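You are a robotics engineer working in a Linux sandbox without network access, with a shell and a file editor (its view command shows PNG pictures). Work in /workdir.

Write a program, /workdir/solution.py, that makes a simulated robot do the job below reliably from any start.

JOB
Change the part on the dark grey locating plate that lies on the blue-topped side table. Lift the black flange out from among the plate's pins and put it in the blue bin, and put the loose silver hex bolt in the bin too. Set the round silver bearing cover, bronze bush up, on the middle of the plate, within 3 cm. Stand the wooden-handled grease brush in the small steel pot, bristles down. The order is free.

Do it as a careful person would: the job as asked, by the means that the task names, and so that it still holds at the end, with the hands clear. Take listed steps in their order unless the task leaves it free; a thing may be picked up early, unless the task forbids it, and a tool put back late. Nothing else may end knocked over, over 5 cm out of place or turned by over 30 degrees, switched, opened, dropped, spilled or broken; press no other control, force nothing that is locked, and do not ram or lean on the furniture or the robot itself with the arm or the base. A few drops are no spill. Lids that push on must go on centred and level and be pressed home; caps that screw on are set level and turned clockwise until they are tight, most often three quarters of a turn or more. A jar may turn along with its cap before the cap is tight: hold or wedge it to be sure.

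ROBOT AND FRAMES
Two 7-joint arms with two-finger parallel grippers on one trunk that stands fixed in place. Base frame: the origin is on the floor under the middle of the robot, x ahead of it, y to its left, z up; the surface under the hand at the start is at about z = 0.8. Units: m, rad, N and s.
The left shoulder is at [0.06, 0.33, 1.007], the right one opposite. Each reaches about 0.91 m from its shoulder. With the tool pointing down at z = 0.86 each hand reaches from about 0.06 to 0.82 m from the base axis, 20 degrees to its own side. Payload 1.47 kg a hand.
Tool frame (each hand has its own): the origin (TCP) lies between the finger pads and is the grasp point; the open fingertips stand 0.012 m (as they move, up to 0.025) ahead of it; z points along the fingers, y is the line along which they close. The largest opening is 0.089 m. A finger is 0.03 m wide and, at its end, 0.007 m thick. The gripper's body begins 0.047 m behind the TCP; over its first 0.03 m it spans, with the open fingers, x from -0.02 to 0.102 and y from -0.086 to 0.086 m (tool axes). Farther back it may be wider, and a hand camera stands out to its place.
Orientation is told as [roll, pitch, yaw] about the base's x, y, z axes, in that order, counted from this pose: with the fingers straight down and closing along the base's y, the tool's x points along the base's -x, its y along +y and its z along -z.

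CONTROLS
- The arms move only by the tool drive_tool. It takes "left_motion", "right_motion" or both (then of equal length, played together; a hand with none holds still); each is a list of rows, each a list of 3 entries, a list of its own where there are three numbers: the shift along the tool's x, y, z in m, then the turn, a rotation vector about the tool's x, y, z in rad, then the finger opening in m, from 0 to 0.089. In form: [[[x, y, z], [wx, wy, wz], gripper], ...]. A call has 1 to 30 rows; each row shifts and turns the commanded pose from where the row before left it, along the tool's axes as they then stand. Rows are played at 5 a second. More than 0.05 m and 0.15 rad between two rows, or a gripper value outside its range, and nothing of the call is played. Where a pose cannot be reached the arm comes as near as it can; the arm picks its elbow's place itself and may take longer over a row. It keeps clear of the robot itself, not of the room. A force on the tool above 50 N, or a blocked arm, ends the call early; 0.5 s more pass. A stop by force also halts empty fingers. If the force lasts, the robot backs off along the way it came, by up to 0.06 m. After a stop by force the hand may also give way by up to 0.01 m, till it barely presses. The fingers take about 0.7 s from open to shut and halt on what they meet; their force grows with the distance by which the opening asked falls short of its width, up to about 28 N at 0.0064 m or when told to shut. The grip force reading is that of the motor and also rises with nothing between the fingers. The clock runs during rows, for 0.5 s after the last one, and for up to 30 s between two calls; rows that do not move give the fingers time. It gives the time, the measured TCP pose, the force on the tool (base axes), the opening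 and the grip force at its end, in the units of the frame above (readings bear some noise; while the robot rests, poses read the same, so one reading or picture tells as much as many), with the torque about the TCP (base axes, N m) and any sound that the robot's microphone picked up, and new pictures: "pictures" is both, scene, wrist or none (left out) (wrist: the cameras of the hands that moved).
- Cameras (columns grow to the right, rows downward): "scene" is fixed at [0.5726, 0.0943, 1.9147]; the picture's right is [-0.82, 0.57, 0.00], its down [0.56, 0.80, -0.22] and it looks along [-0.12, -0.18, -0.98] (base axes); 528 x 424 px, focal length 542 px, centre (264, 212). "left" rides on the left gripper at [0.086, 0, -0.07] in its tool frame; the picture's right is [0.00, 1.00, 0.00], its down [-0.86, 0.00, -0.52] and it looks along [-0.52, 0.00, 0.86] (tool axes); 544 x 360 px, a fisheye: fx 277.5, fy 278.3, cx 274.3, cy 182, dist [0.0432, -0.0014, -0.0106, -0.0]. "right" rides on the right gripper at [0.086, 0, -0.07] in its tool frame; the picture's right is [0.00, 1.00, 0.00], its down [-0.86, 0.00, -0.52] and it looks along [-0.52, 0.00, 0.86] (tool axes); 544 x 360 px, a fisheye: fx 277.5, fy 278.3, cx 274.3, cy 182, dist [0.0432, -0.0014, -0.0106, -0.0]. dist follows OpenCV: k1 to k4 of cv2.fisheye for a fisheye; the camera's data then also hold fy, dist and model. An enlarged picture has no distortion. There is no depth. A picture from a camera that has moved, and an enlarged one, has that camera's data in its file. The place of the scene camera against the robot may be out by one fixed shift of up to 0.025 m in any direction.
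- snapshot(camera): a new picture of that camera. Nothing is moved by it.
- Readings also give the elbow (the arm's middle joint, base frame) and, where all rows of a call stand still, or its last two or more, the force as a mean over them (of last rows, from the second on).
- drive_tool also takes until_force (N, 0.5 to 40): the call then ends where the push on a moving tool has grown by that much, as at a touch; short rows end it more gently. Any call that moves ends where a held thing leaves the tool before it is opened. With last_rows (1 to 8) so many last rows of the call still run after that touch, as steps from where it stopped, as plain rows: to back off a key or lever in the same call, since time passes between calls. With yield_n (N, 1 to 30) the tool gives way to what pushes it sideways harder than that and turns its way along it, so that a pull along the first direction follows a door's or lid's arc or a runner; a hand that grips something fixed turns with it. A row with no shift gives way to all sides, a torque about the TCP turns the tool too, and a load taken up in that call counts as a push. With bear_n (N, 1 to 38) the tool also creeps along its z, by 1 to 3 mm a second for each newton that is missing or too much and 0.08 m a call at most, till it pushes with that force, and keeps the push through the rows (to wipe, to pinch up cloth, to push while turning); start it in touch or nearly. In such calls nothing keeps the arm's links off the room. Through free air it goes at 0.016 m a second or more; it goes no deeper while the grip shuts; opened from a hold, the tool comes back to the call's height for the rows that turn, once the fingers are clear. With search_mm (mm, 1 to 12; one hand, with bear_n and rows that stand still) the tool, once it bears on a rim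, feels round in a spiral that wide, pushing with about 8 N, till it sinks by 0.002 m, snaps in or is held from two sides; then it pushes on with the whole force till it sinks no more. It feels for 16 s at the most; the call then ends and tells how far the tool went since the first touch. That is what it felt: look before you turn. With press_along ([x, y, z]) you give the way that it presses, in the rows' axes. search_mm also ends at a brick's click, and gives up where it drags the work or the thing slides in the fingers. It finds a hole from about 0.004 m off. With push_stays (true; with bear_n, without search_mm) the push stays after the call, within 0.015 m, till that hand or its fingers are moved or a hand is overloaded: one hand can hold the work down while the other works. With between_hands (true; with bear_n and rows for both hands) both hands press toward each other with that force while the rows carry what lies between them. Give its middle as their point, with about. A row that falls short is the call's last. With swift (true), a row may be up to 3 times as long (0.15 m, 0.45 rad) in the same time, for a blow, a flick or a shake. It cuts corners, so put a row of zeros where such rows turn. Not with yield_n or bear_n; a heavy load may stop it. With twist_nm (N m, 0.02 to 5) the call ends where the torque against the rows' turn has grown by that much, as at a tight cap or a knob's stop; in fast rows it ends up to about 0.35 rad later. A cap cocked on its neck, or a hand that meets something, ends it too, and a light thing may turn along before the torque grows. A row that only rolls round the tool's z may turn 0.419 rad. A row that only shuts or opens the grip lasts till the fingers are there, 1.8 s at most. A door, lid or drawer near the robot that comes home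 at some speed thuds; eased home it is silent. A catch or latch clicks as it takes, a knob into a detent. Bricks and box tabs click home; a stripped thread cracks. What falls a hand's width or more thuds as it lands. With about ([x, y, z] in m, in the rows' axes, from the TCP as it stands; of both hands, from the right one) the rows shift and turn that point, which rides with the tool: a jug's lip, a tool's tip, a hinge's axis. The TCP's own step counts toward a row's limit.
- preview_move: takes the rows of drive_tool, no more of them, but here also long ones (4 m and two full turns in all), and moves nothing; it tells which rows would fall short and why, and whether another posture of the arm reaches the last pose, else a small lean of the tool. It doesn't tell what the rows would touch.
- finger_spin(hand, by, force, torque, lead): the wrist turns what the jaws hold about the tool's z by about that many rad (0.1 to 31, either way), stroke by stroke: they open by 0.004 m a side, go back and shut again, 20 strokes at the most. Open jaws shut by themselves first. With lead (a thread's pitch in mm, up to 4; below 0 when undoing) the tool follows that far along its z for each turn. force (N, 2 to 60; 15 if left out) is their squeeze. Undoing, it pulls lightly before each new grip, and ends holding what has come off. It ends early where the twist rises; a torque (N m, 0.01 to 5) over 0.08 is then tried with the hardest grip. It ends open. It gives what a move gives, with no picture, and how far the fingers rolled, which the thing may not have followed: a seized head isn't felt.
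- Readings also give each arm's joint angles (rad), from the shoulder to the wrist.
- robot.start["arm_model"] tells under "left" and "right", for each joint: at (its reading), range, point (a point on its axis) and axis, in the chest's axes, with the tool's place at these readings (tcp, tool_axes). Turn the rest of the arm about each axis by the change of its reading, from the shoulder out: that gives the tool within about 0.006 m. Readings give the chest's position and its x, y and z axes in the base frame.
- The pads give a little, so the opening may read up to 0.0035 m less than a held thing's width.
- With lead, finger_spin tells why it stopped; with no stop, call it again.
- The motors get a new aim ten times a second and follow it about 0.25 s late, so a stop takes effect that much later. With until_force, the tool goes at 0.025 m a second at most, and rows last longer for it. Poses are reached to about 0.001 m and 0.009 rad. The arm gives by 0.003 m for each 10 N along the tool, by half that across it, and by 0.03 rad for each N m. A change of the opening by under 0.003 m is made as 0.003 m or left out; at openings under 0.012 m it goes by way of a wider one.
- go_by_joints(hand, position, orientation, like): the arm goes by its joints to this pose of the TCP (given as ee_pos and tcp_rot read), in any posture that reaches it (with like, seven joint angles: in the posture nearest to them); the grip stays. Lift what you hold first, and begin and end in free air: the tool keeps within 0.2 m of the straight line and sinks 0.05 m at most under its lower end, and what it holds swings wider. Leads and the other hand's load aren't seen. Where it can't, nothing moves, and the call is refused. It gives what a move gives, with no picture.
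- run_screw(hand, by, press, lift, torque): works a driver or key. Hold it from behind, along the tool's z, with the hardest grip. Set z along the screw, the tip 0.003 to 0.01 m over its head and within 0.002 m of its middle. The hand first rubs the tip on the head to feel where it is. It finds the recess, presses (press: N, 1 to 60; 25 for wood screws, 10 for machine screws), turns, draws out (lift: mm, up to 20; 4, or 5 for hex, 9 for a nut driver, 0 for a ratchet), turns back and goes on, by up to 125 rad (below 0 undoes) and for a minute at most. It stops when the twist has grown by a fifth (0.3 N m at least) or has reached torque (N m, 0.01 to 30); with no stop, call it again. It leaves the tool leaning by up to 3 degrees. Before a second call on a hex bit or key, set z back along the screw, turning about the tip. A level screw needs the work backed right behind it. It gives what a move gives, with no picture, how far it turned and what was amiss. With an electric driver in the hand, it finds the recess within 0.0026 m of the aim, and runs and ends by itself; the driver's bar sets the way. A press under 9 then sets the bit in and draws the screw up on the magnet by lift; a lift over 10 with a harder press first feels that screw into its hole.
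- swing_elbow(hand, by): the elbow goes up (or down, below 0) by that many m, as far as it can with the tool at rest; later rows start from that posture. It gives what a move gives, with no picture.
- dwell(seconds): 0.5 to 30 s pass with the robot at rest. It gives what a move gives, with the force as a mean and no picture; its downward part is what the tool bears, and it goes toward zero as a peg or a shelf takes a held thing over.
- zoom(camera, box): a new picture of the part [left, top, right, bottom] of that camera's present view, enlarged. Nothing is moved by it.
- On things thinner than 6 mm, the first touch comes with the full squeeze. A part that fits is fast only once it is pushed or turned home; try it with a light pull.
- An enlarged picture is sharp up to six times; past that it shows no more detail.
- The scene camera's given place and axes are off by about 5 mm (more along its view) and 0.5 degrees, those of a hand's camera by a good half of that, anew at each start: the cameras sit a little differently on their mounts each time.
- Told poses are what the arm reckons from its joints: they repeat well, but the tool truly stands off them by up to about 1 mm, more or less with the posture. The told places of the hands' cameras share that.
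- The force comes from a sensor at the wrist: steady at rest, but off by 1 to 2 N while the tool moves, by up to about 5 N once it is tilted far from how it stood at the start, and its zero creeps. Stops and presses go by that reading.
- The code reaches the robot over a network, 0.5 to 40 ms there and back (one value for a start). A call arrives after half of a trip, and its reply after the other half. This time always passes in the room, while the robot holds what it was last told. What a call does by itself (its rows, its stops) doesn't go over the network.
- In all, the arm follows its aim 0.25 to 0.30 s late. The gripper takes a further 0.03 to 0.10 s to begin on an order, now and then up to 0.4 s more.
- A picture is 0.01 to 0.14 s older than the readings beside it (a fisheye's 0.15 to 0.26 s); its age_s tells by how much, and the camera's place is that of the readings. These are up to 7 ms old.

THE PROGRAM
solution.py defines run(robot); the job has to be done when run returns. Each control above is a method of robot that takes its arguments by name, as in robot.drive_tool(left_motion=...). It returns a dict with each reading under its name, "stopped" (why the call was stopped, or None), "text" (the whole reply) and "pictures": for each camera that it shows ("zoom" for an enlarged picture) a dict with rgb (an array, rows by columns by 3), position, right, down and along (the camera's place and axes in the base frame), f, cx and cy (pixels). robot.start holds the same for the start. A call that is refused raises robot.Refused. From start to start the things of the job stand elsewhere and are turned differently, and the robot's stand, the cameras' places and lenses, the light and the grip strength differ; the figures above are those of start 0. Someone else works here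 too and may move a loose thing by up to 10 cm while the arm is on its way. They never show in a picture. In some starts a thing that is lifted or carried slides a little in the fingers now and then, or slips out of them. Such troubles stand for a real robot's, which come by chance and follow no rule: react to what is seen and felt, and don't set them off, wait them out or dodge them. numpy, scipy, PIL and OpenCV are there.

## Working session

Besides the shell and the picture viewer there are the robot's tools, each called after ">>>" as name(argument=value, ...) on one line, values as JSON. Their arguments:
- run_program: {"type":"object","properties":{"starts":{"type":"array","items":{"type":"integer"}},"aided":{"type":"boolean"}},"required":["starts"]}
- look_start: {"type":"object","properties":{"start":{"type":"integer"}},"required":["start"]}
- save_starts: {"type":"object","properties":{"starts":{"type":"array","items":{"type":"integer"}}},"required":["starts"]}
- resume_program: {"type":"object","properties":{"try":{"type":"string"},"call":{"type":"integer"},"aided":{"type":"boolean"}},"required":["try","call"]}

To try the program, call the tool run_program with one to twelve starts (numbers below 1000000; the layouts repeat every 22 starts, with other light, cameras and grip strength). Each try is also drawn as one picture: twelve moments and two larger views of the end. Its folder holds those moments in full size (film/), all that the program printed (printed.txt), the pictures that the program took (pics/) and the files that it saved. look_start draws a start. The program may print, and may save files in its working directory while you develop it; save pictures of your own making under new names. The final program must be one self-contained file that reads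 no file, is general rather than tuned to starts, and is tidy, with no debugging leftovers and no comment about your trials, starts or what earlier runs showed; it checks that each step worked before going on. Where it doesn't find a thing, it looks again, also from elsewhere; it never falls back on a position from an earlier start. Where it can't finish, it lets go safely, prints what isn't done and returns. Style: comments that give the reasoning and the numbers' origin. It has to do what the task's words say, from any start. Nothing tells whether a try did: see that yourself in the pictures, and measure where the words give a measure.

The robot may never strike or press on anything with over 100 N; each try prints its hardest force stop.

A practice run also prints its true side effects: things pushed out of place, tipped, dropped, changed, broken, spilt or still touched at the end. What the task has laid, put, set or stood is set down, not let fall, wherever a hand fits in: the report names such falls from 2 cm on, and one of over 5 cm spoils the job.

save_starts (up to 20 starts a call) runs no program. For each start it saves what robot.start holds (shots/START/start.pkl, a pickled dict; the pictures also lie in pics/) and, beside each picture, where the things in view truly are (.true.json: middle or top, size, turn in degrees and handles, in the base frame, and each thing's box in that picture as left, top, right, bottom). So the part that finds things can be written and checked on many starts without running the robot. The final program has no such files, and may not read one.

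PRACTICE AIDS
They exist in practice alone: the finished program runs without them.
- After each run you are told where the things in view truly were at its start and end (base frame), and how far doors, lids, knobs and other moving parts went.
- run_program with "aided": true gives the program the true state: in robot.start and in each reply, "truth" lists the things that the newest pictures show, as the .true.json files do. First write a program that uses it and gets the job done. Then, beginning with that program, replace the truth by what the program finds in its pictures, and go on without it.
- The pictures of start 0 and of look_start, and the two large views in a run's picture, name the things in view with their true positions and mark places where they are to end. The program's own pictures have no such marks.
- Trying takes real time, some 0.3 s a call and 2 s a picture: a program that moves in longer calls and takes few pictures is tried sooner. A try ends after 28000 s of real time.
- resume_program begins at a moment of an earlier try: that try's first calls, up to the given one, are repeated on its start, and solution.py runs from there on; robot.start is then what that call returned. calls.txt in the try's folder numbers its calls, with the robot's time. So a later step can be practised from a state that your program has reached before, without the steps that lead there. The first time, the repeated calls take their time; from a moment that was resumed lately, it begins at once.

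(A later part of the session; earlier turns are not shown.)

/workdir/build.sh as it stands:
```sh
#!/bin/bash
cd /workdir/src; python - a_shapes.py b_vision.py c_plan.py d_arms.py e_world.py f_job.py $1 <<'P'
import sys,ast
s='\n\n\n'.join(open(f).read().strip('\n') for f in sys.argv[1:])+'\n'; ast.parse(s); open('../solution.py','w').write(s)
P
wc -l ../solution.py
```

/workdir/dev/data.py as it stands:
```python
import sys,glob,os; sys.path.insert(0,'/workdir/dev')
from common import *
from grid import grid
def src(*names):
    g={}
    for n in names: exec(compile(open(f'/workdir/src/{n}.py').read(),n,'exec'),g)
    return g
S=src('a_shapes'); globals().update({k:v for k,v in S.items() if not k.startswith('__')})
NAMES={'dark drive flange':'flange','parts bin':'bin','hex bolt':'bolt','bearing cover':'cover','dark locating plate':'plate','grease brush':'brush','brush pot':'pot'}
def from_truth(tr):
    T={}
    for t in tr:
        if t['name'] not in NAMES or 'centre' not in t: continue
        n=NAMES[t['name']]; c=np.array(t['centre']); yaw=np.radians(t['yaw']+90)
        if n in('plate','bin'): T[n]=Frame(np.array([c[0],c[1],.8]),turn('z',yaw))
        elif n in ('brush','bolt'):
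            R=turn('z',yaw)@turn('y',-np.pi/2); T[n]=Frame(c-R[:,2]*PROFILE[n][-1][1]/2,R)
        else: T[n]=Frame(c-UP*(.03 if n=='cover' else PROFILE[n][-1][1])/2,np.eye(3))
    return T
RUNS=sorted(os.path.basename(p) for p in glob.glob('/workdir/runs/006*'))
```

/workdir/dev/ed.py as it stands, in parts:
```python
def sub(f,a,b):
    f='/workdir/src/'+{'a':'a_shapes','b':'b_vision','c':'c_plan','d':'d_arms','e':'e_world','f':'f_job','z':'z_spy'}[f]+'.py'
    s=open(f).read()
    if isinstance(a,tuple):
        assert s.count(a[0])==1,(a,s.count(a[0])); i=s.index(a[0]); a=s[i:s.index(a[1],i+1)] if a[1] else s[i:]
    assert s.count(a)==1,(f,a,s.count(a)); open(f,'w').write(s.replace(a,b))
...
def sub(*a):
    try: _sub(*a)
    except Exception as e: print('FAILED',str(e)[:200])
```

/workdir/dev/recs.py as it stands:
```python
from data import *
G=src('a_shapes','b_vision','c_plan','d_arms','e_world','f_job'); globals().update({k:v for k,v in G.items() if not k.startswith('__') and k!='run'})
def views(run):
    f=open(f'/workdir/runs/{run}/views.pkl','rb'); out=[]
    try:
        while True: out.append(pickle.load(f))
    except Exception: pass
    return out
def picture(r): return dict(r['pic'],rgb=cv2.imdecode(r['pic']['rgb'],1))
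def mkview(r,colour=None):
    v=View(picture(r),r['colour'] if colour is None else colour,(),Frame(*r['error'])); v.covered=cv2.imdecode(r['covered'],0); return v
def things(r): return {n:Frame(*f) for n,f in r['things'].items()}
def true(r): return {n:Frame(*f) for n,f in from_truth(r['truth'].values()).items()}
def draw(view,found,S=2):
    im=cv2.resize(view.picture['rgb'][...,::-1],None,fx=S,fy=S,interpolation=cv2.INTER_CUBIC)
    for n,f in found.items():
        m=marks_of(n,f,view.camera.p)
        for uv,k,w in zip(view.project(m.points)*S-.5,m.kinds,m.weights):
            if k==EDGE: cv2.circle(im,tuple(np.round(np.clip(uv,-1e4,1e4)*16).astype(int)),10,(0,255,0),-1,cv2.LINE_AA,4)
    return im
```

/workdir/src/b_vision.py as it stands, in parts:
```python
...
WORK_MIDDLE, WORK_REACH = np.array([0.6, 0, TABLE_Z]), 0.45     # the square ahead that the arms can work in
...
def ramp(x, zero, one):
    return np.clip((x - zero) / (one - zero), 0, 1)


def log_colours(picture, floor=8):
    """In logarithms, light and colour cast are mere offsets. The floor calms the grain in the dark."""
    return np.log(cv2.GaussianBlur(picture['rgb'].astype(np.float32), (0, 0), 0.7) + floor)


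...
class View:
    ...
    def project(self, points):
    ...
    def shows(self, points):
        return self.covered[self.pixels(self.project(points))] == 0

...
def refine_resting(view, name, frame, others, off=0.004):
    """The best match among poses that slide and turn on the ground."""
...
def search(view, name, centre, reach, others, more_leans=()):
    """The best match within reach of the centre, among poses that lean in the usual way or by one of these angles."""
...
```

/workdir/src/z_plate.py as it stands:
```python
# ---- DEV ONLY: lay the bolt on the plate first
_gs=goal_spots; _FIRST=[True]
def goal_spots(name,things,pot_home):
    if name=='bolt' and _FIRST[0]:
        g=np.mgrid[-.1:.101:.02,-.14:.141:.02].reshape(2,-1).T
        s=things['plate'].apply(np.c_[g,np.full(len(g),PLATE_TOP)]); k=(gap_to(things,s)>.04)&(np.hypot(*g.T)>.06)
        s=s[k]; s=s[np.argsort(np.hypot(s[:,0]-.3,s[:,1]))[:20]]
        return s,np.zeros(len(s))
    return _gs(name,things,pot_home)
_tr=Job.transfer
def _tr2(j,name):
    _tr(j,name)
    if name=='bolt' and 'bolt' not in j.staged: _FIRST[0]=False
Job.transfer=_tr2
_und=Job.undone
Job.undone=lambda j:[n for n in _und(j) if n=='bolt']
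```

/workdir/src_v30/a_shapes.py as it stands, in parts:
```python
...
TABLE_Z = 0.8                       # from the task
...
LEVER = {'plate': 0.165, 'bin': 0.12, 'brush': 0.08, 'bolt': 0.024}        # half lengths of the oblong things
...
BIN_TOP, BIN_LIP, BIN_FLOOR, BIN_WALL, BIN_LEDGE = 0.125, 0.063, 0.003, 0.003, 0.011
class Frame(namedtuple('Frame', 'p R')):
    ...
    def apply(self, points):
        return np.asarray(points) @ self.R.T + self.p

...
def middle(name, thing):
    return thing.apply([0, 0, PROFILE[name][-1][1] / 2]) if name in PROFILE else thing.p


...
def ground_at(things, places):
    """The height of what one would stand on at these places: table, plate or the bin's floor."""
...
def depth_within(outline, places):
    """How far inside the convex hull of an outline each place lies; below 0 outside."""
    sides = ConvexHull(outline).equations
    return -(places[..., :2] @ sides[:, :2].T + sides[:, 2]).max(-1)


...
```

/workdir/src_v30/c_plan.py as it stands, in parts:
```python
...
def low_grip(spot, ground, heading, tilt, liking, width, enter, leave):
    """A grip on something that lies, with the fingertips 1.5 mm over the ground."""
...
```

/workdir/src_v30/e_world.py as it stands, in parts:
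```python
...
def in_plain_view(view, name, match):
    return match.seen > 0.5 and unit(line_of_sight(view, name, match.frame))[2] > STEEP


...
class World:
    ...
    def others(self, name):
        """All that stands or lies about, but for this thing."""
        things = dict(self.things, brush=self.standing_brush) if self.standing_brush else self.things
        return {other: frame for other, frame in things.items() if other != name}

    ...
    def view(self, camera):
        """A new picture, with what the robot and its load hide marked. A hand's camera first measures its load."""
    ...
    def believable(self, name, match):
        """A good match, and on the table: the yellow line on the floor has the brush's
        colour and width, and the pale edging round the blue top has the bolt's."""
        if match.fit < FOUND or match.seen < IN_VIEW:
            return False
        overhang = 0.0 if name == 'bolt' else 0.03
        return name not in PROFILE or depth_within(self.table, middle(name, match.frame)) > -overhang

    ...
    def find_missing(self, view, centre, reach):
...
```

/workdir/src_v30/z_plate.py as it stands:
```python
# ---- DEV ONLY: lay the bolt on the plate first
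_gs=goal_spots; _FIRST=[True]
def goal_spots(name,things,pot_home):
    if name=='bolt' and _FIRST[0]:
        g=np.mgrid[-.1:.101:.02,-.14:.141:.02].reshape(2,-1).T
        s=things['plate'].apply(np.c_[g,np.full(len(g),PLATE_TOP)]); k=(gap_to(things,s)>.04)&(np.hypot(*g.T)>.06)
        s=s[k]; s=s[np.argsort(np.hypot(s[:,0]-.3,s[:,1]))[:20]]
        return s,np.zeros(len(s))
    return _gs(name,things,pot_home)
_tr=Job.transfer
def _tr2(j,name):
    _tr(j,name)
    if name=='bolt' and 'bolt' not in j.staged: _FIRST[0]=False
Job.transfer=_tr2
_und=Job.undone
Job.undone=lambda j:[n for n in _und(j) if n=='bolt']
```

View /workdir/view/g.png

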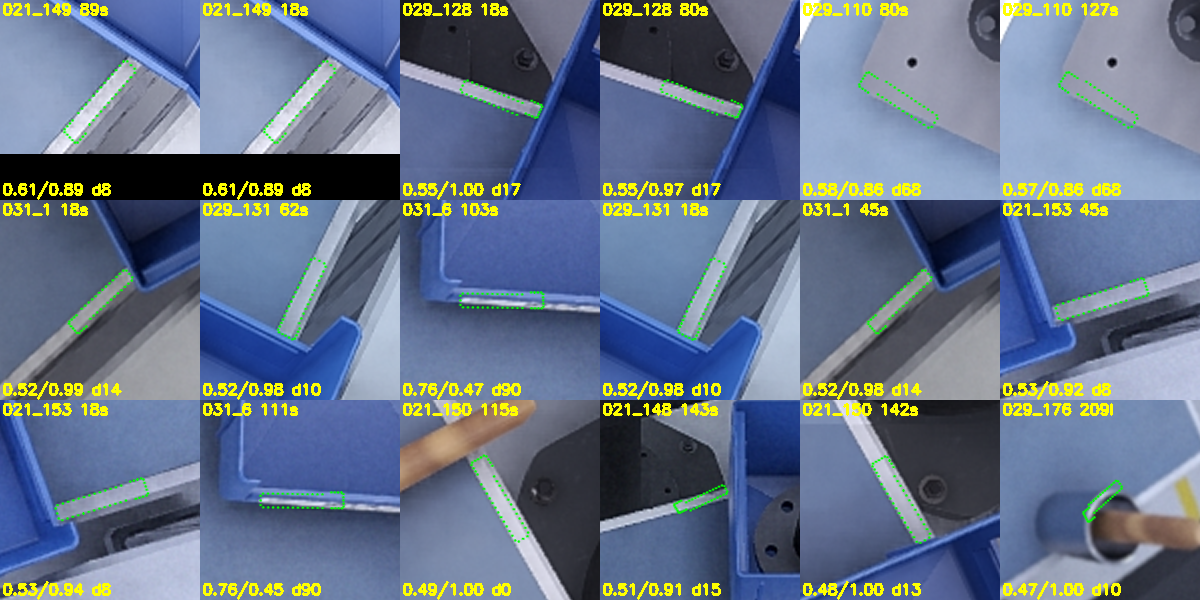

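```bash
cd /workdir/dev && python - <<'E'
from ed import sub
sub('b',("    if not matches:","def camera_error"),'''    best = max(matches, key=lambda match: match.merit, default=NO_MATCH)
    if best.frame:
        best = refine_resting(view, name, best.frame, others, 0.002)
        # Outside the bin, a piece of the table's pale edging makes a passable bolt, but never a sure one.
        if name == 'bolt' and best.merit < SURE and not over_bin(others, middle(name, best.frame)):
            return NO_MATCH
    return best


''')
sub('b',("# fit is about 0.1 by chance","def ramp("),'''

class Match(namedtuple('Match', 'frame fit seen')):
    """fit is about 0.1 by chance and 1 for a perfect match; seen is the share of the marks in view."""

    @property
    def merit(self):
        return self.fit * np.sqrt(self.seen)


NO_MATCH = Match(None, 0.0, 0.0)


''')
sub('e',("# Blur and grain cost a right match","IN_VIEW ="),"")
sub('b',"""
Marks = namedtuple(""","""# Blur and grain cost a right match about a quarter of its fit. Stray edges give a wrong one less than
# CHANCE; one that overlaps the right one shares some of its edges and may pass FOUND, but not SURE.
CHANCE, FOUND, SURE = 0.3, 0.45, 0.6

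Marks = namedtuple(""")
sub('a',"def gap_to(things, places):",'''def over_bin(things, place):
    return ground_at(things, place) == TABLE_Z + BIN_FLOOR


def gap_to(things, places):''')
sub('c',"    in_bin = ground == TABLE_Z + BIN_FLOOR\n","    in_bin = over_bin(things, middle(name, thing))\n")
sub('b',"""        around = log_colours({'rgb': cv2.medianBlur(picture['rgb'], 61)}) - table
""","""        around = log_colours(cv2.medianBlur(picture['rgb'], 61)) - table    # twice as wide as the bolt ever shows
""")
sub('b',"def log_colours(picture, floor=8):","def log_colours(rgb, floor=8):")
sub('b',"cv2.GaussianBlur(picture['rgb'].astype(np.float32), (0, 0), 0.7)","cv2.GaussianBlur(rgb.astype(np.float32), (0, 0), 0.7)")
sub('b',"logs = log_colours(picture)[view","logs = log_colours(picture['rgb'])[view")
sub('b',"logs = log_colours(picture) - table","logs = log_colours(picture['rgb']) - table")
sub('b',"log_colours(self.picture, 25)","log_colours(self.picture['rgb'], 25)")
E
cd ..; ./build.sh; python dev/lint.py; sed -n 1,35p src/b_vision.py; grep -n -A26 '^def search' src/b_vision.py; ./build.sh "z_spy.py z_plate.py"
```

```text
1731 ../solution.py
long []
blank runs [] trailing 0

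# ---------------------------------------------------------------------------
# Seeing. Each thing has marks: places on or beside it where a picture should show an edge
# or a colour. Its pose is the one whose marks, projected into the picture, fit best.
# ---------------------------------------------------------------------------

BLUE, GREY, WARM, DARK, BLACK, BRIGHT, EDGE = range(7)      # kinds of mark
WORK_MIDDLE, WORK_REACH = np.array([0.6, 0, TABLE_Z]), 0.45     # the square ahead that the arms can work in
DIRECTIONS = 8                              # edges are told apart by direction in this many steps
STEEP = np.sin(np.radians(35))              # seen flatter than this, a thing has the room behind it, not the table
# Blur and grain cost a right match about a quarter of its fit. Stray edges give a wrong one less than
# CHANCE; one that overlaps the right one shares some of its edges and may pass FOUND, but not SURE.
CHANCE, FOUND, SURE = 0.3, 0.45, 0.6

Marks = namedtuple('Marks', 'points tangents kinds weights')


class Match(namedtuple('Match', 'frame fit seen')):
    """fit is about 0.1 by chance and 1 for a perfect match; seen is the share of the marks in view."""

    @property
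    def merit(self):
        return self.fit * np.sqrt(self.seen)


NO_MATCH = Match(None, 0.0, 0.0)


def ramp(x, zero, one):
    return np.clip((x - zero) / (one - zero), 0, 1)


def log_colours(rgb, floor=8):
    """In logarithms, light and colour cast are mere offsets. The floor calms the grain in the dark."""
    return np.log(cv2.GaussianBlur(rgb.astype(np.float32), (0, 0), 0.7) + floor)
414:def search(view, name, centre, reach, others, more_leans=()):
415-    """The best match within reach of the centre, among poses that lean in the usual way or by one of these angles."""
416-    matches = []
417-    for lean in [*LEANS.get(name, [0]), *more_leans]:
418-        two_ended = name == 'bin' or (name == 'bolt' and lean)      # from above, their two ends look much alike
419-        matches += [refine_resting(view, name, resting(name, place, yaw + end, supports(name, others), lean), others)
420-                    for place, yaw in sweep(view, name, centre, reach, others, lean)[:8]
421-                    for end in ((0, np.pi) if two_ended else (0,))]
422-    # The flange's hub looks much like the pot, and the cover's rim like the bolt, but no thing lies within another.
423-    for other, thing in supports(name, others).items():
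424-        if other != 'bin':
425-            matches = [match for match in matches
426-                       if not inside(other, middle(name, thing.inverse() @ match.frame), 0.002)]
427-    best = max(matches, key=lambda match: match.merit, default=NO_MATCH)
428-    if best.frame:
429-        best = refine_resting(view, name, best.frame, others, 0.002)
430-        # Outside the bin, a piece of the table's pale edging makes a passable bolt, but never a sure one.
431-        if name == 'bolt' and best.merit < SURE and not over_bin(others, middle(name, best.frame)):
432-            return NO_MATCH
433-    return best
434-
435-
436-def camera_error(view, outline, guess, about):
437-    """The motion, in the camera's own frame, from its told place to its true one. It is found
438-    from where an outline shows whose place is known; guess is about where it seems to be moved."""
439-    motion = guess
440-    for off in (0.005, 0.002, 0.001):
1830 ../solution.py
```

>>> run_program(starts=[2,3,6,7], aided=true)

```text
start 2: the program ran to its end; ended at 147 s after 90 calls; force stops 0; side effects: none; picture: runs/032_start2/film.png
truly, at the start (base frame, m): dark drive flange middle [0.78, -0.1, 0.846], turned -90.0 degrees; parts bin middle [0.481, 0.119, 0.862], turned 98.0 degrees; hex bolt middle [0.376, -0.057, 0.807], turned -90.0 degrees; bearing cover middle [0.574, -0.046, 0.815], turned 179.0 degrees; dark locating plate middle [0.78, -0.1, 0.846], turned -90.0 degrees; grease brush middle [0.36, -0.205, 0.811], turned -90.0 degrees; brush pot top [0.51, -0.135, 0.804], turned -6.0 degrees; brush pot middle [0.51, -0.135, 0.84], turned -6.0 degrees; bronze bush of cover one middle [0.574, -0.046, 0.834], slid to 0.0 (shut 0.0, open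 0.014)
truly, at the end (base frame, m): dark drive flange middle [0.78, -0.1, 0.847], turned -90.0 degrees; parts bin middle [0.481, 0.119, 0.862], turned 98.0 degrees; hex bolt middle [0.509, 0.123, 0.811], turned -50.0 degrees; bearing cover middle [0.574, -0.046, 0.815], turned 179.0 degrees; dark locating plate middle [0.78, -0.1, 0.846], turned -90.0 degrees; grease brush middle [0.36, -0.205, 0.811], turned -90.0 degrees; brush pot top [0.51, -0.135, 0.804], turned -6.0 degrees
truly, parts that move: bronze bush of cover one slides from 0 (shut) to 14 (open) mm: 0 at the start, 0 to 0 on the way, 0 at the end

start 3: the program ran to its end; ended at 232 s after 132 calls; force stops 0; side effects: none; picture: runs/032_start3/film.png
truly, at the start (base frame, m): dark drive flange middle [0.78, -0.05, 0.846], turned -90.0 degrees; parts bin middle [0.45, 0.208, 0.862], turned 153.0 degrees; hex bolt middle [0.376, -0.007, 0.807], turned -90.0 degrees; bearing cover middle [0.585, -0.181, 0.815], turned -57.0 degrees; dark locating plate middle [0.78, -0.05, 0.846], turned -90.0 degrees; grease brush middle [0.36, -0.155, 0.811], turned -90.0 degrees; brush pot top [0.541, -0.055, 0.804], turned 85.0 degrees; brush pot middle [0.541, -0.055, 0.84], turned 85.0 degrees; bronze bush of cover one middle [0.585, -0.181, 0.834], slid to 0.0 (shut 0.0, open 0.014)
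truly, at the end (base frame, m): dark drive flange middle [0.78, -0.05, 0.847], turned -90.0 degrees; parts bin middle [0.45, 0.208, 0.862], turned 153.0 degrees; hex bolt middle [0.482, 0.272, 0.811], turned 150.0 degrees; bearing cover middle [0.585, -0.181, 0.815], turned -57.0 degrees; dark locating plate middle [0.78, -0.05, 0.846], turned -90.0 degrees; grease brush middle [0.36, -0.155, 0.811], turned -90.0 degrees; brush pot top [0.541, -0.055, 0.804], turned 85.0 degrees
truly, parts that move: bronze bush of cover one slides from 0 (shut) to 14 (open) mm: 0 at the start, 0 to 0 on the way, 0 at the end
Setback: stopped in row 10 (right hand): the held thing left the tool
Setback: stopped in row 6 (right hand): the held thing left the tool

start 6: the program ran to its end; ended at 119 s after 59 calls; force stops 0; side effects: none; picture: runs/032_start6/film.png
truly, at the start (base frame, m): dark drive flange middle [0.73, -0.1, 0.846], turned -90.0 degrees; parts bin middle [0.473, 0.211, 0.862], turned 95.0 degrees; hex bolt middle [0.326, -0.057, 0.807], turned -90.0 degrees; bearing cover middle [0.483, -0.172, 0.815], turned -148.0 degrees; dark locating plate middle [0.73, -0.1, 0.846], turned -90.0 degrees; grease brush middle [0.31, -0.205, 0.811], turned -90.0 degrees; brush pot top [0.508, -0.053, 0.804], turned -19.0 degrees; bronze bush of cover one middle [0.483, -0.172, 0.834], slid to 0.0 (shut 0.0, open 0.014); brush pot middle [0.508, -0.053, 0.84], turned -19.0 degrees
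truly, at the end (base frame, m): dark drive flange middle [0.73, -0.1, 0.847], turned -90.0 degrees; parts bin middle [0.473, 0.211, 0.862], turned 95.0 degrees; hex bolt middle [0.594, -0.226, 0.815], turned -42.0 degrees; bearing cover middle [0.483, -0.172, 0.815], turned -148.0 degrees; dark locating plate middle [0.73, -0.1, 0.846], turned -90.0 degrees; grease brush middle [0.31, -0.205, 0.811], turned -90.0 degrees; brush pot top [0.508, -0.053, 0.804], turned -19.0 degrees
truly, parts that move: bronze bush of cover one slides from 0 (shut) to 14 (open) mm: 0 at the start, 0 to 0 on the way, 0 at the end
Setback: the bolt slipped out of the fingers
Not done: the bolt was not seen in its place (bin).

start 7: the program ran to its end; ended at 146 s after 88 calls; force stops 0; side effects: none; picture: runs/032_start7/film.png
truly, at the start (base frame, m): dark drive flange middle [0.73, -0.1, 0.846], turned -90.0 degrees; parts bin middle [0.452, 0.16, 0.862], turned -34.0 degrees; hex bolt middle [0.326, -0.057, 0.807], turned -90.0 degrees; bearing cover middle [0.506, -0.226, 0.815], turned 87.0 degrees; dark locating plate middle [0.73, -0.1, 0.846], turned -90.0 degrees; grease brush middle [0.31, -0.205, 0.811], turned -90.0 degrees; brush pot top [0.464, -0.099, 0.804], turned 111.0 degrees; brush pot middle [0.464, -0.099, 0.84], turned 111.0 degrees; bronze bush of cover one middle [0.506, -0.226, 0.834], slid to 0.0 (shut 0.0, open 0.014)
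truly, at the end (base frame, m): dark drive flange middle [0.73, -0.1, 0.847], turned -90.0 degrees; parts bin middle [0.452, 0.16, 0.862], turned -34.0 degrees; hex bolt middle [0.418, 0.109, 0.811], turned -42.0 degrees; bearing cover middle [0.506, -0.226, 0.815], turned 87.0 degrees; dark locating plate middle [0.73, -0.1, 0.846], turned -90.0 degrees; grease brush middle [0.31, -0.205, 0.811], turned -90.0 degrees; brush pot top [0.464, -0.099, 0.804], turned 111.0 degrees
truly, parts that move: bronze bush of cover one slides from 0 (shut) to 14 (open) mm: 0 at the start, 0 to 0 on the way, 0 at the end
```

```bash
cd /workdir/dev && cat > t_ln.py <<'E'
from recs import *
G['SURE']=0; ims=[]
for r in views('032_start6'):
    if r['n']<38: continue
    v=mkview(r); c=np.array(r['truth']['bolt']['centre']); T=things(r); T.pop('bolt',0)
    if not v.shows(c): print(r['n'],'not shown'); continue
    m=search(v,'bolt',c,.02,T); w_=search(v,'bolt',*((WORK_MIDDLE,WORK_REACH) if r['cam']=='scene' else (v.camera.p,.3)),T)
    print(r['n'],r['cam'],r['truth']['bolt']['tilt'],m.frame and (middle('bolt',m.frame)-c).round(3),np.round(m[1:],2),'| all',w_.frame and (middle('bolt',w_.frame)-c).round(3),np.round(w_[1:],2))
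    im=draw(v,{'bolt':m.frame} if m.frame else {},2); u,w=(v.project(c)*2).astype(int); h=80
    ims.append(cv2.resize(np.pad(im,((300,300),(300,300),(0,0)))[w+300-h:w+300+h,u+300-h:u+300+h],(260,260)))
cv2.imwrite('../view/g.png',np.hstack(ims[:5]))
E
python t_ln.py
```

```text
45 scene 115 [ 0.001 -0.003 -0.007] [0.6  0.79] | all [ 0.001 -0.003 -0.007] [0.6  0.79]
47 left 115 [-0.    -0.014 -0.007] [0.73 0.58] | all [ 0.032  0.493 -0.007] [0.44 0.98]
49 not shown
51 left 115 [-0.003 -0.015 -0.007] [0.46 0.75] | all [ 0.019  0.494 -0.007] [0.45 1.  ]
55 right 115 [-0.001 -0.005 -0.007] [0.6  0.78] | all [-0.001 -0.005 -0.007] [0.6  0.78]
57 right 115 [-0.009 -0.005 -0.007] [0.43 1.  ] | all [-0.009 -0.005 -0.007] [0.43 1.  ]
```

View /workdir/view/g.png

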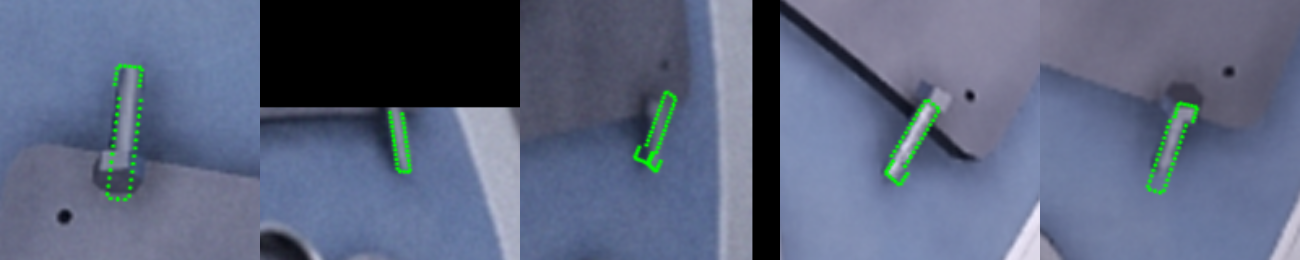

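```bash
cd /workdir/dev && python - <<'E'
from ed import sub
sub('b',("    best = max(matches, key=lambda match: match.merit, default=NO_MATCH)","def camera_error"),'''    if not matches:
        return NO_MATCH
    return refine_resting(view, name, max(matches, key=lambda match: match.merit).frame, others, 0.002)


''')
sub('e',"""        self.things, self.doubt, self.last_seen = {}, {}, {}
""","""        self.things, self.doubt, self.last_seen, self.guesses = {}, {}, {}, []
""")
sub('e',"    def note(self, name, match, view):",'''    def mere_guess(self, name, match):
        """Outside the bin, a piece of that edging or of the plate's edge makes a passable bolt, but not a sure one."""
        return name == 'bolt' and match.merit < SURE and not over_bin(self.things, middle(name, match.frame))

    def note(self, name, match, view):''')
sub('e',"""            if self.believable(name, rival) and in_plain_view(view, name, rival) and rival.fit > match.fit + lead:
""","""            if (self.believable(name, rival) and not self.mere_guess(name, rival)
                    and in_plain_view(view, name, rival) and rival.fit > match.fit + lead):
""")
sub('e',"self.last_seen, self.things, self.standing_brush = self.things, {}, None","self.last_seen, self.things, self.standing_brush, self.guesses = self.things, {}, None, []")
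sub('e',"""            match = search(view, name, centre, reach, self.others(name))
            if name in self.last_seen:
""","""            match = search(view, name, centre, reach, self.others(name))
            if self.believable(name, match) and self.mere_guess(name, match):
                self.guesses.append((match, view))
                match = NO_MATCH
            if name in self.last_seen:
""")
sub('e',"    def missing(self):",'''    def guess_the_bolt(self):
        """A bolt that leans on something fits poorly in every view. Take the best guess that is clear of the edging."""
        guesses = [(match, view) for match, view in self.guesses
                   if match.seen > 0.7 and depth_within(self.table, middle('bolt', match.frame)) > LEVER['bolt']]
        if guesses and 'bolt' in self.missing():
            self.note('bolt', *max(guesses, key=lambda guess: guess[0].merit))

    def missing(self):''')
sub('f',"""            world.find_missing(view, view.camera.p, 0.3)
""","""            world.find_missing(view, view.camera.p, 0.3)
        world.guess_the_bolt()
""")
E
cd ..; ./build.sh; python dev/lint.py; ./build.sh z_spy.py; grep -n SETBACK runs/032_start6/log.txt | cut -c1-100; sed -n 36,42p runs/032_start6/calls.txt
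```

```text
1743 ../solution.py
long []
blank runs [] trailing 0
1824 ../solution.py
13: 37  72.5 SETBACK in transfer the bolt slipped out of the fingers
36 70.3 s zoom
37 72.5 s drive_tool
38 73.7 s drive_tool
39 75.0 s drive_tool
40 79.8 s drive_tool
41 81.1 s go_by_joints
42 81.1 s zoom
```

>>> resume_program(try="032_start6", call=41, aided=true)

```text
start 6: the program ran to its end; ended at 421 s after 202 calls; force stops 0; side effects: none; picture: runs/033_start6/film.png
truly, at the start (base frame, m): dark drive flange middle [0.73, -0.1, 0.846], turned -90.0 degrees; parts bin middle [0.473, 0.211, 0.862], turned 95.0 degrees; hex bolt middle [0.326, -0.057, 0.807], turned -90.0 degrees; bearing cover middle [0.483, -0.172, 0.815], turned -148.0 degrees; dark locating plate middle [0.73, -0.1, 0.846], turned -90.0 degrees; grease brush middle [0.31, -0.205, 0.811], turned -90.0 degrees; brush pot top [0.508, -0.053, 0.804], turned -19.0 degrees; bronze bush of cover one middle [0.483, -0.172, 0.834], slid to 0.0 (shut 0.0, open 0.014); brush pot middle [0.508, -0.053, 0.84], turned -19.0 degrees
truly, at the end (base frame, m): dark drive flange middle [0.443, 0.214, 0.836], turned -55.0 degrees; parts bin middle [0.473, 0.211, 0.862], turned 95.0 degrees; hex bolt middle [0.594, -0.226, 0.815], turned -42.0 degrees; bearing cover middle [0.73, -0.1, 0.829], turned -156.0 degrees; dark locating plate middle [0.73, -0.1, 0.846], turned -90.0 degrees; grease brush middle [0.505, -0.055, 0.886], turned 131.0 degrees; brush pot top [0.508, -0.053, 0.804], turned -19.0 degrees
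truly, parts that move: bronze bush of cover one slides from 0 (shut) to 14 (open) mm: 0 at the start, 0 to 0 on the way, 0 at the end
Setback: stopped in row 9 (right hand): the held thing left the tool
Setback: no grip on the bolt is in reach and has room
Setback: stopped in row 7 (right hand): the held thing left the tool
Setback: no grip on the bolt is in reach and has room
Setback: no grip on the bolt is in reach and has room
Setback: no grip on the bolt is in reach and has room
Setback: no grip on the bolt is in reach and has room
Setback: no grip on the bolt is in reach and has room
Setback: no grip on the bolt is in reach and has room
Setback: no grip on the bolt is in reach and has room
Not done: the bolt was not seen in its place (bin).
```

```bash
cd /workdir/dev && python - <<'E'
from ed import sub
sub('c',"""            # End to end, for a bolt that lies close along a wall;""","""            # By head or tip, for a bolt whose other end lies against or on something. The width is between the two.
            for station in (0.004, 0.044):
                yield low_grip(thing.apply([0, 0, station]), ground, along + side, tilt,
                               -0.012 - 0.008 * abs(tilt), 0.015, 0.038, 0.028)
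            # End to end, for a bolt that lies close along a wall;""")
E
cd ..; ./build.sh z_spy.py; cd dev; python t_plan2.py 2>&1 | grep -i bolt | cut -c1-150 | tail -24
```

```text
1828 ../solution.py
```

>>> resume_program(try="032_start6", call=41, aided=true)

```text
start 6: the program ran to its end; ended at 568 s after 291 calls; force stops 0; side effects: none; picture: runs/034_start6/film.png
truly, at the start (base frame, m): dark drive flange middle [0.73, -0.1, 0.846], turned -90.0 degrees; parts bin middle [0.473, 0.211, 0.862], turned 95.0 degrees; hex bolt middle [0.326, -0.057, 0.807], turned -90.0 degrees; bearing cover middle [0.483, -0.172, 0.815], turned -148.0 degrees; dark locating plate middle [0.73, -0.1, 0.846], turned -90.0 degrees; grease brush middle [0.31, -0.205, 0.811], turned -90.0 degrees; brush pot top [0.508, -0.053, 0.804], turned -19.0 degrees; bronze bush of cover one middle [0.483, -0.172, 0.834], slid to 0.0 (shut 0.0, open 0.014); brush pot middle [0.508, -0.053, 0.84], turned -19.0 degrees
truly, at the end (base frame, m): dark drive flange middle [0.442, 0.209, 0.836], turned -58.0 degrees; parts bin middle [0.473, 0.211, 0.862], turned 95.0 degrees; hex bolt middle [0.543, 0.216, 0.811], turned -89.0 degrees; bearing cover middle [0.731, -0.1, 0.829], turned 113.0 degrees; dark locating plate middle [0.73, -0.1, 0.846], turned -90.0 degrees; grease brush middle [0.508, -0.054, 0.886], turned 130.0 degrees; brush pot top [0.508, -0.053, 0.804], turned -19.0 degrees
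truly, parts that move: bronze bush of cover one slides from 0 (shut) to 14 (open) mm: 0 at the start, 0 to 0 on the way, 0 at the end
Setback: no grip on the bolt is in reach and has room
Setback: stopped in row 7 (right hand): the held thing left the tool
Setback: stopped in row 7 (right hand): the held thing left the tool
Setback: the bolt is not where it was
Setback: the bolt is not where it was
```

```bash
cd /workdir; grep -E 'bolt|survey' runs/034_start6/log.txt | grep -v preview | cut -c1-170 | head -50; cd dev; python t_plan2.py 2>&1 | cut -c1-170 | tail -24
```

```text
 13 100.8 survey pla 25!! bin 25/2deg!! fla 24!! cov 28!! pot 26!! bru 31!! missing ['bolt'] [('bolt', [0.594, -0.226, 0.815], 115)]
 21 118.0 survey pla 2 bin 2 fla 3 cov 2 pot 1 bru 1 missing ['bolt'] [('bolt', [0.594, -0.226, 0.815], 115)]
 70 192.8 survey pla 0 bin 1 fla 1 cov 2 pot 1 bru 1 missing ['bolt'] [('bolt', [0.594, -0.226, 0.815], 115)]
 72 201.5 SETBACK in transfer no grip on the bolt is in reach and has room
 78 208.6 survey pla 0 bin 1 fla 1 cov 2 pot 1 bru 1 bol 25!! missing [] []
104 250.4 survey pla 0 bin 1 fla 1 cov 2 pot 0 bru 1 bol 5 missing [] []
121 280.6 survey pla 0 bin 1 fla 1 cov 2 pot 0 bru 1 bol 6 missing [] []
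148 331.3 survey pla 1 bin 1 fla 0 cov 3 pot 1 bru 1 bol 3 missing [] []
181 388.4 survey pla 1 bin 1 fla 1 cov 3 pot 1 bol 3 missing [] []
182 388.4 PLAN bolt staged right room 14 h9 t-10 r0 [ 0.575 -0.232  0.829] -> right room 20 h50 t-10 r0 [0.393 0.01  0.83 ]
184 401.6 look right bolt pla 1 bin 1 fla 1 cov 3 pot 1 bol 1
186 408.2   follow bolt None (360, 544, 3)
190 408.2   follow bolt None (848, 1056, 3)
190 408.2 look right bolt pla 1 bin 1 fla 1 cov 3 pot 1 bol 1
192 412.4   follow bolt False (360, 544, 3)
196 412.4   follow bolt None (848, 1056, 3)
196 412.4 SETBACK in transfer the bolt is not where it was
203 421.3 survey pla 1 bin 1 fla 1 cov 3 pot 1 bol 1 missing [] []
204 421.3 PLAN bolt staged right room 14 h10 t-10 r0 [ 0.576 -0.229  0.829] -> right room 20 h40 t-10 r0 [0.39  0.013 0.83 ]
206 434.4 look right bolt pla 1 bin 1 fla 1 cov 3 pot 1 bol 1
208 441.1   follow bolt None (360, 544, 3)
212 441.1   follow bolt None (848, 1056, 3)
212 441.1 look right bolt pla 1 bin 1 fla 1 cov 3 pot 1 bol 1
214 445.2   follow bolt False (360, 544, 3)
218 445.2   follow bolt None (848, 1056, 3)
218 445.2 SETBACK in transfer the bolt is not where it was
225 454.3 survey pla 1 bin 1 fla 1 cov 3 pot 1 bol 1 missing [] []
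226 454.3 PLAN bolt staged right room 10 h10 t0 r0 [ 0.575 -0.23   0.826] -> right room 20 h-20 t0 r0 [0.386 0.032 0.827]
228 467.9 look right bolt pla 1 bin 1 fla 1 cov 3 pot 1 bol 1
230 474.6 look right bolt pla 1 bin 1 fla 1 cov 3 pot 1 bol 1
232 478.4   follow bolt None (360, 544, 3)
236 478.4   follow bolt None (848, 1056, 3)
236 478.4 look right bolt pla 1 bin 1 fla 1 cov 3 pot 1 bol 1
249 502.2 DONE bolt
256 510.7 survey pla 1 bin 1 fla 1 cov 3 pot 1 bol 1 missing [] []
257 510.7 PLAN bolt  left room 20 h292 t-5 r0 [0.401 0.028 0.828] -> left room 10 h20 t-5 r0 [0.538 0.215 0.832]
259 525.3 look left bolt pla 1 bin 1 fla 1 cov 3 pot 1 bol 1
261 532.1 look left bolt pla 1 bin 1 fla 1 cov 3 pot 1 bol 1
263 536.0 look left bolt pla 1 bin 1 fla 1 cov 3 pot 1 bol 2
284 560.8 DONE bolt
291 568.0 survey pla 1 bin 3 fla 1 cov 3 pot 1 bol 1 missing [] []
0 fla* r 20 h0 t27 r0>20 h80 t27 r0 | fla r 20 h30 t8 r0>8 h40 t8 r0 x38 | bol* l 6 h270 t-5 r0>20 h-50 t-5 r0 | bol r 20 h25 t0 r0>10 h10 t0 r0 x-70 8s
1 fla* r 20 h0 t27 r0>20 h30 t27 r0 | fla l 20 h-40 t8 r0>8 h30 t8 r0 x38 | bol l 20 h360 t0 r0>10 h-80 t0 r0 x-70 5s
2 fla* r 14 h50 t50 r0>20 h70 t50 r0 | fla l 20 h-20 t14 r0>8 h-40 t14 r0 x30 | bol l 14 h360 t0 r0>10 h0 t0 r0 x-70 4s
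3 fla* r 20 h0 t27 r0>20 h120 t27 r0 | fla r 20 h30 t8 r0>8 h20 t8 r0 x38 | bol l 20 h360 t0 r0>10 h40 t0 r0 x-56 5s
4 fla* r 20 h0 t27 r0>20 h30 t27 r0 | fla l 20 h-40 t8 r0>8 h-30 t8 r0 x30 | bol l 20 h360 t0 r0>10 h0 t0 r0 x-70 5s
5 fla r 20 h20 t14 r0>8 h90 t14 r0 x30 | bol l 8 h210 t-10 r0>8 h40 t-10 r0 x-77 5s
6 fla r 20 h20 t14 r0>6 h50 t14 r0 x30 | bol l 20 h360 t0 r0>10 h0 t0 r0 x-70 4s
7 fla r 20 h20 t14 r0>8 h10 t14 r0 x38 | bol r 20 h360 t0 r0>10 h50 t0 r0 x-70 4s
8 fla* r 20 h0 t27 r0>20 h40 t27 r0 | fla l 20 h-30 t8 r0>8 h-30 t8 r0 x30 | bol l 20 h360 t0 r0>10 h10 t0 r0 x-70 5s
9 fla* r 14 h50 t50 r0>20 h40 t50 r0 | fla r 20 h20 t8 r0>8 h20 t8 r0 x22 | bol l 20 h180 t0 r0>10 h-110 t0 r0 x-70 4s
10 incomplete
11 fla* r 20 h0 t27 r0>20 h30 t27 r0 | fla l 20 h-40 t8 r0>8 h0 t8 r0 x38 | bol l 20 h360 t0 r0>10 h-30 t0 r0 x-70 5s
12 fla r 20 h20 t20 r0>6 h30 t20 r0 x30 | bol r 20 h360 t0 r0>10 h60 t0 r0 x-70 4s
13 fla* r 20 h0 t27 r0>20 h60 t27 r0 | fla r 20 h20 t8 r0>8 h50 t8 r0 x30 | bol l 20 h180 t0 r0>10 h-10 t0 r0 x-70 4s
14 fla r 20 h20 t14 r0>8 h100 t14 r0 x38 | bol l 20 h360 t0 r0>10 h-30 t0 r0 x-70 4s
15 fla r 20 h20 t20 r0>6 h110 t20 r0 x22 | bol l 20 h360 t0 r0>10 h50 t0 r0 x-70 4s
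16 fla* r 20 h0 t27 r0>20 h40 t27 r0 | fla l 20 h-30 t8 r0>8 h-60 t8 r0 x38 | bol r 20 h390 t30 r0>6 h70 t30 r0 x-77 5s
17 fla* r 20 h0 t27 r0>20 h20 t27 r0 | fla l 20 h-40 t8 r0>8 h-40 t8 r0 x30 | bol l 20 h180 t0 r0>10 h10 t0 r0 x-70 4s
18 fla* r 14 h50 t42 r0>20 h40 t42 r0 | fla l 20 h-40 t8 r0>8 h-50 t8 r0 x38 | bol l 20 h360 t0 r0>10 h-20 t0 r0 x-56 4s
19 fla* r 20 h0 t27 r0>20 h60 t27 r0 | fla l 20 h-30 t8 r0>8 h-40 t8 r0 x38 | bol l 20 h180 t0 r0>10 h-10 t0 r0 x-70 4s
20 fla* r 14 h50 t42 r0>20 h70 t42 r0 | fla l 20 h-10 t8 r0>8 h-50 t8 r0 x30 | bol* l 14 h270 t-30 r0>20 h80 t-30 r0 | bol l 14 h-10 t0 r0>10 h-10 t0 r0 x-70 7s
21 fla* r 20 h10 t20 r0>20 h40 t20 r0 | fla l 20 h-40 t8 r0>8 h-40 t8 r0 x38 | bol l 20 h360 t0 r0>10 h0 t0 r0 x-70 5s
```

```bash
cd /workdir; ./build.sh; python dev/lint.py; rm -rf src_v35; cp -r src src_v35; cp solution.py src_v35/final.py
```

```text
1747 ../solution.py
long []
blank runs [] trailing 0
```

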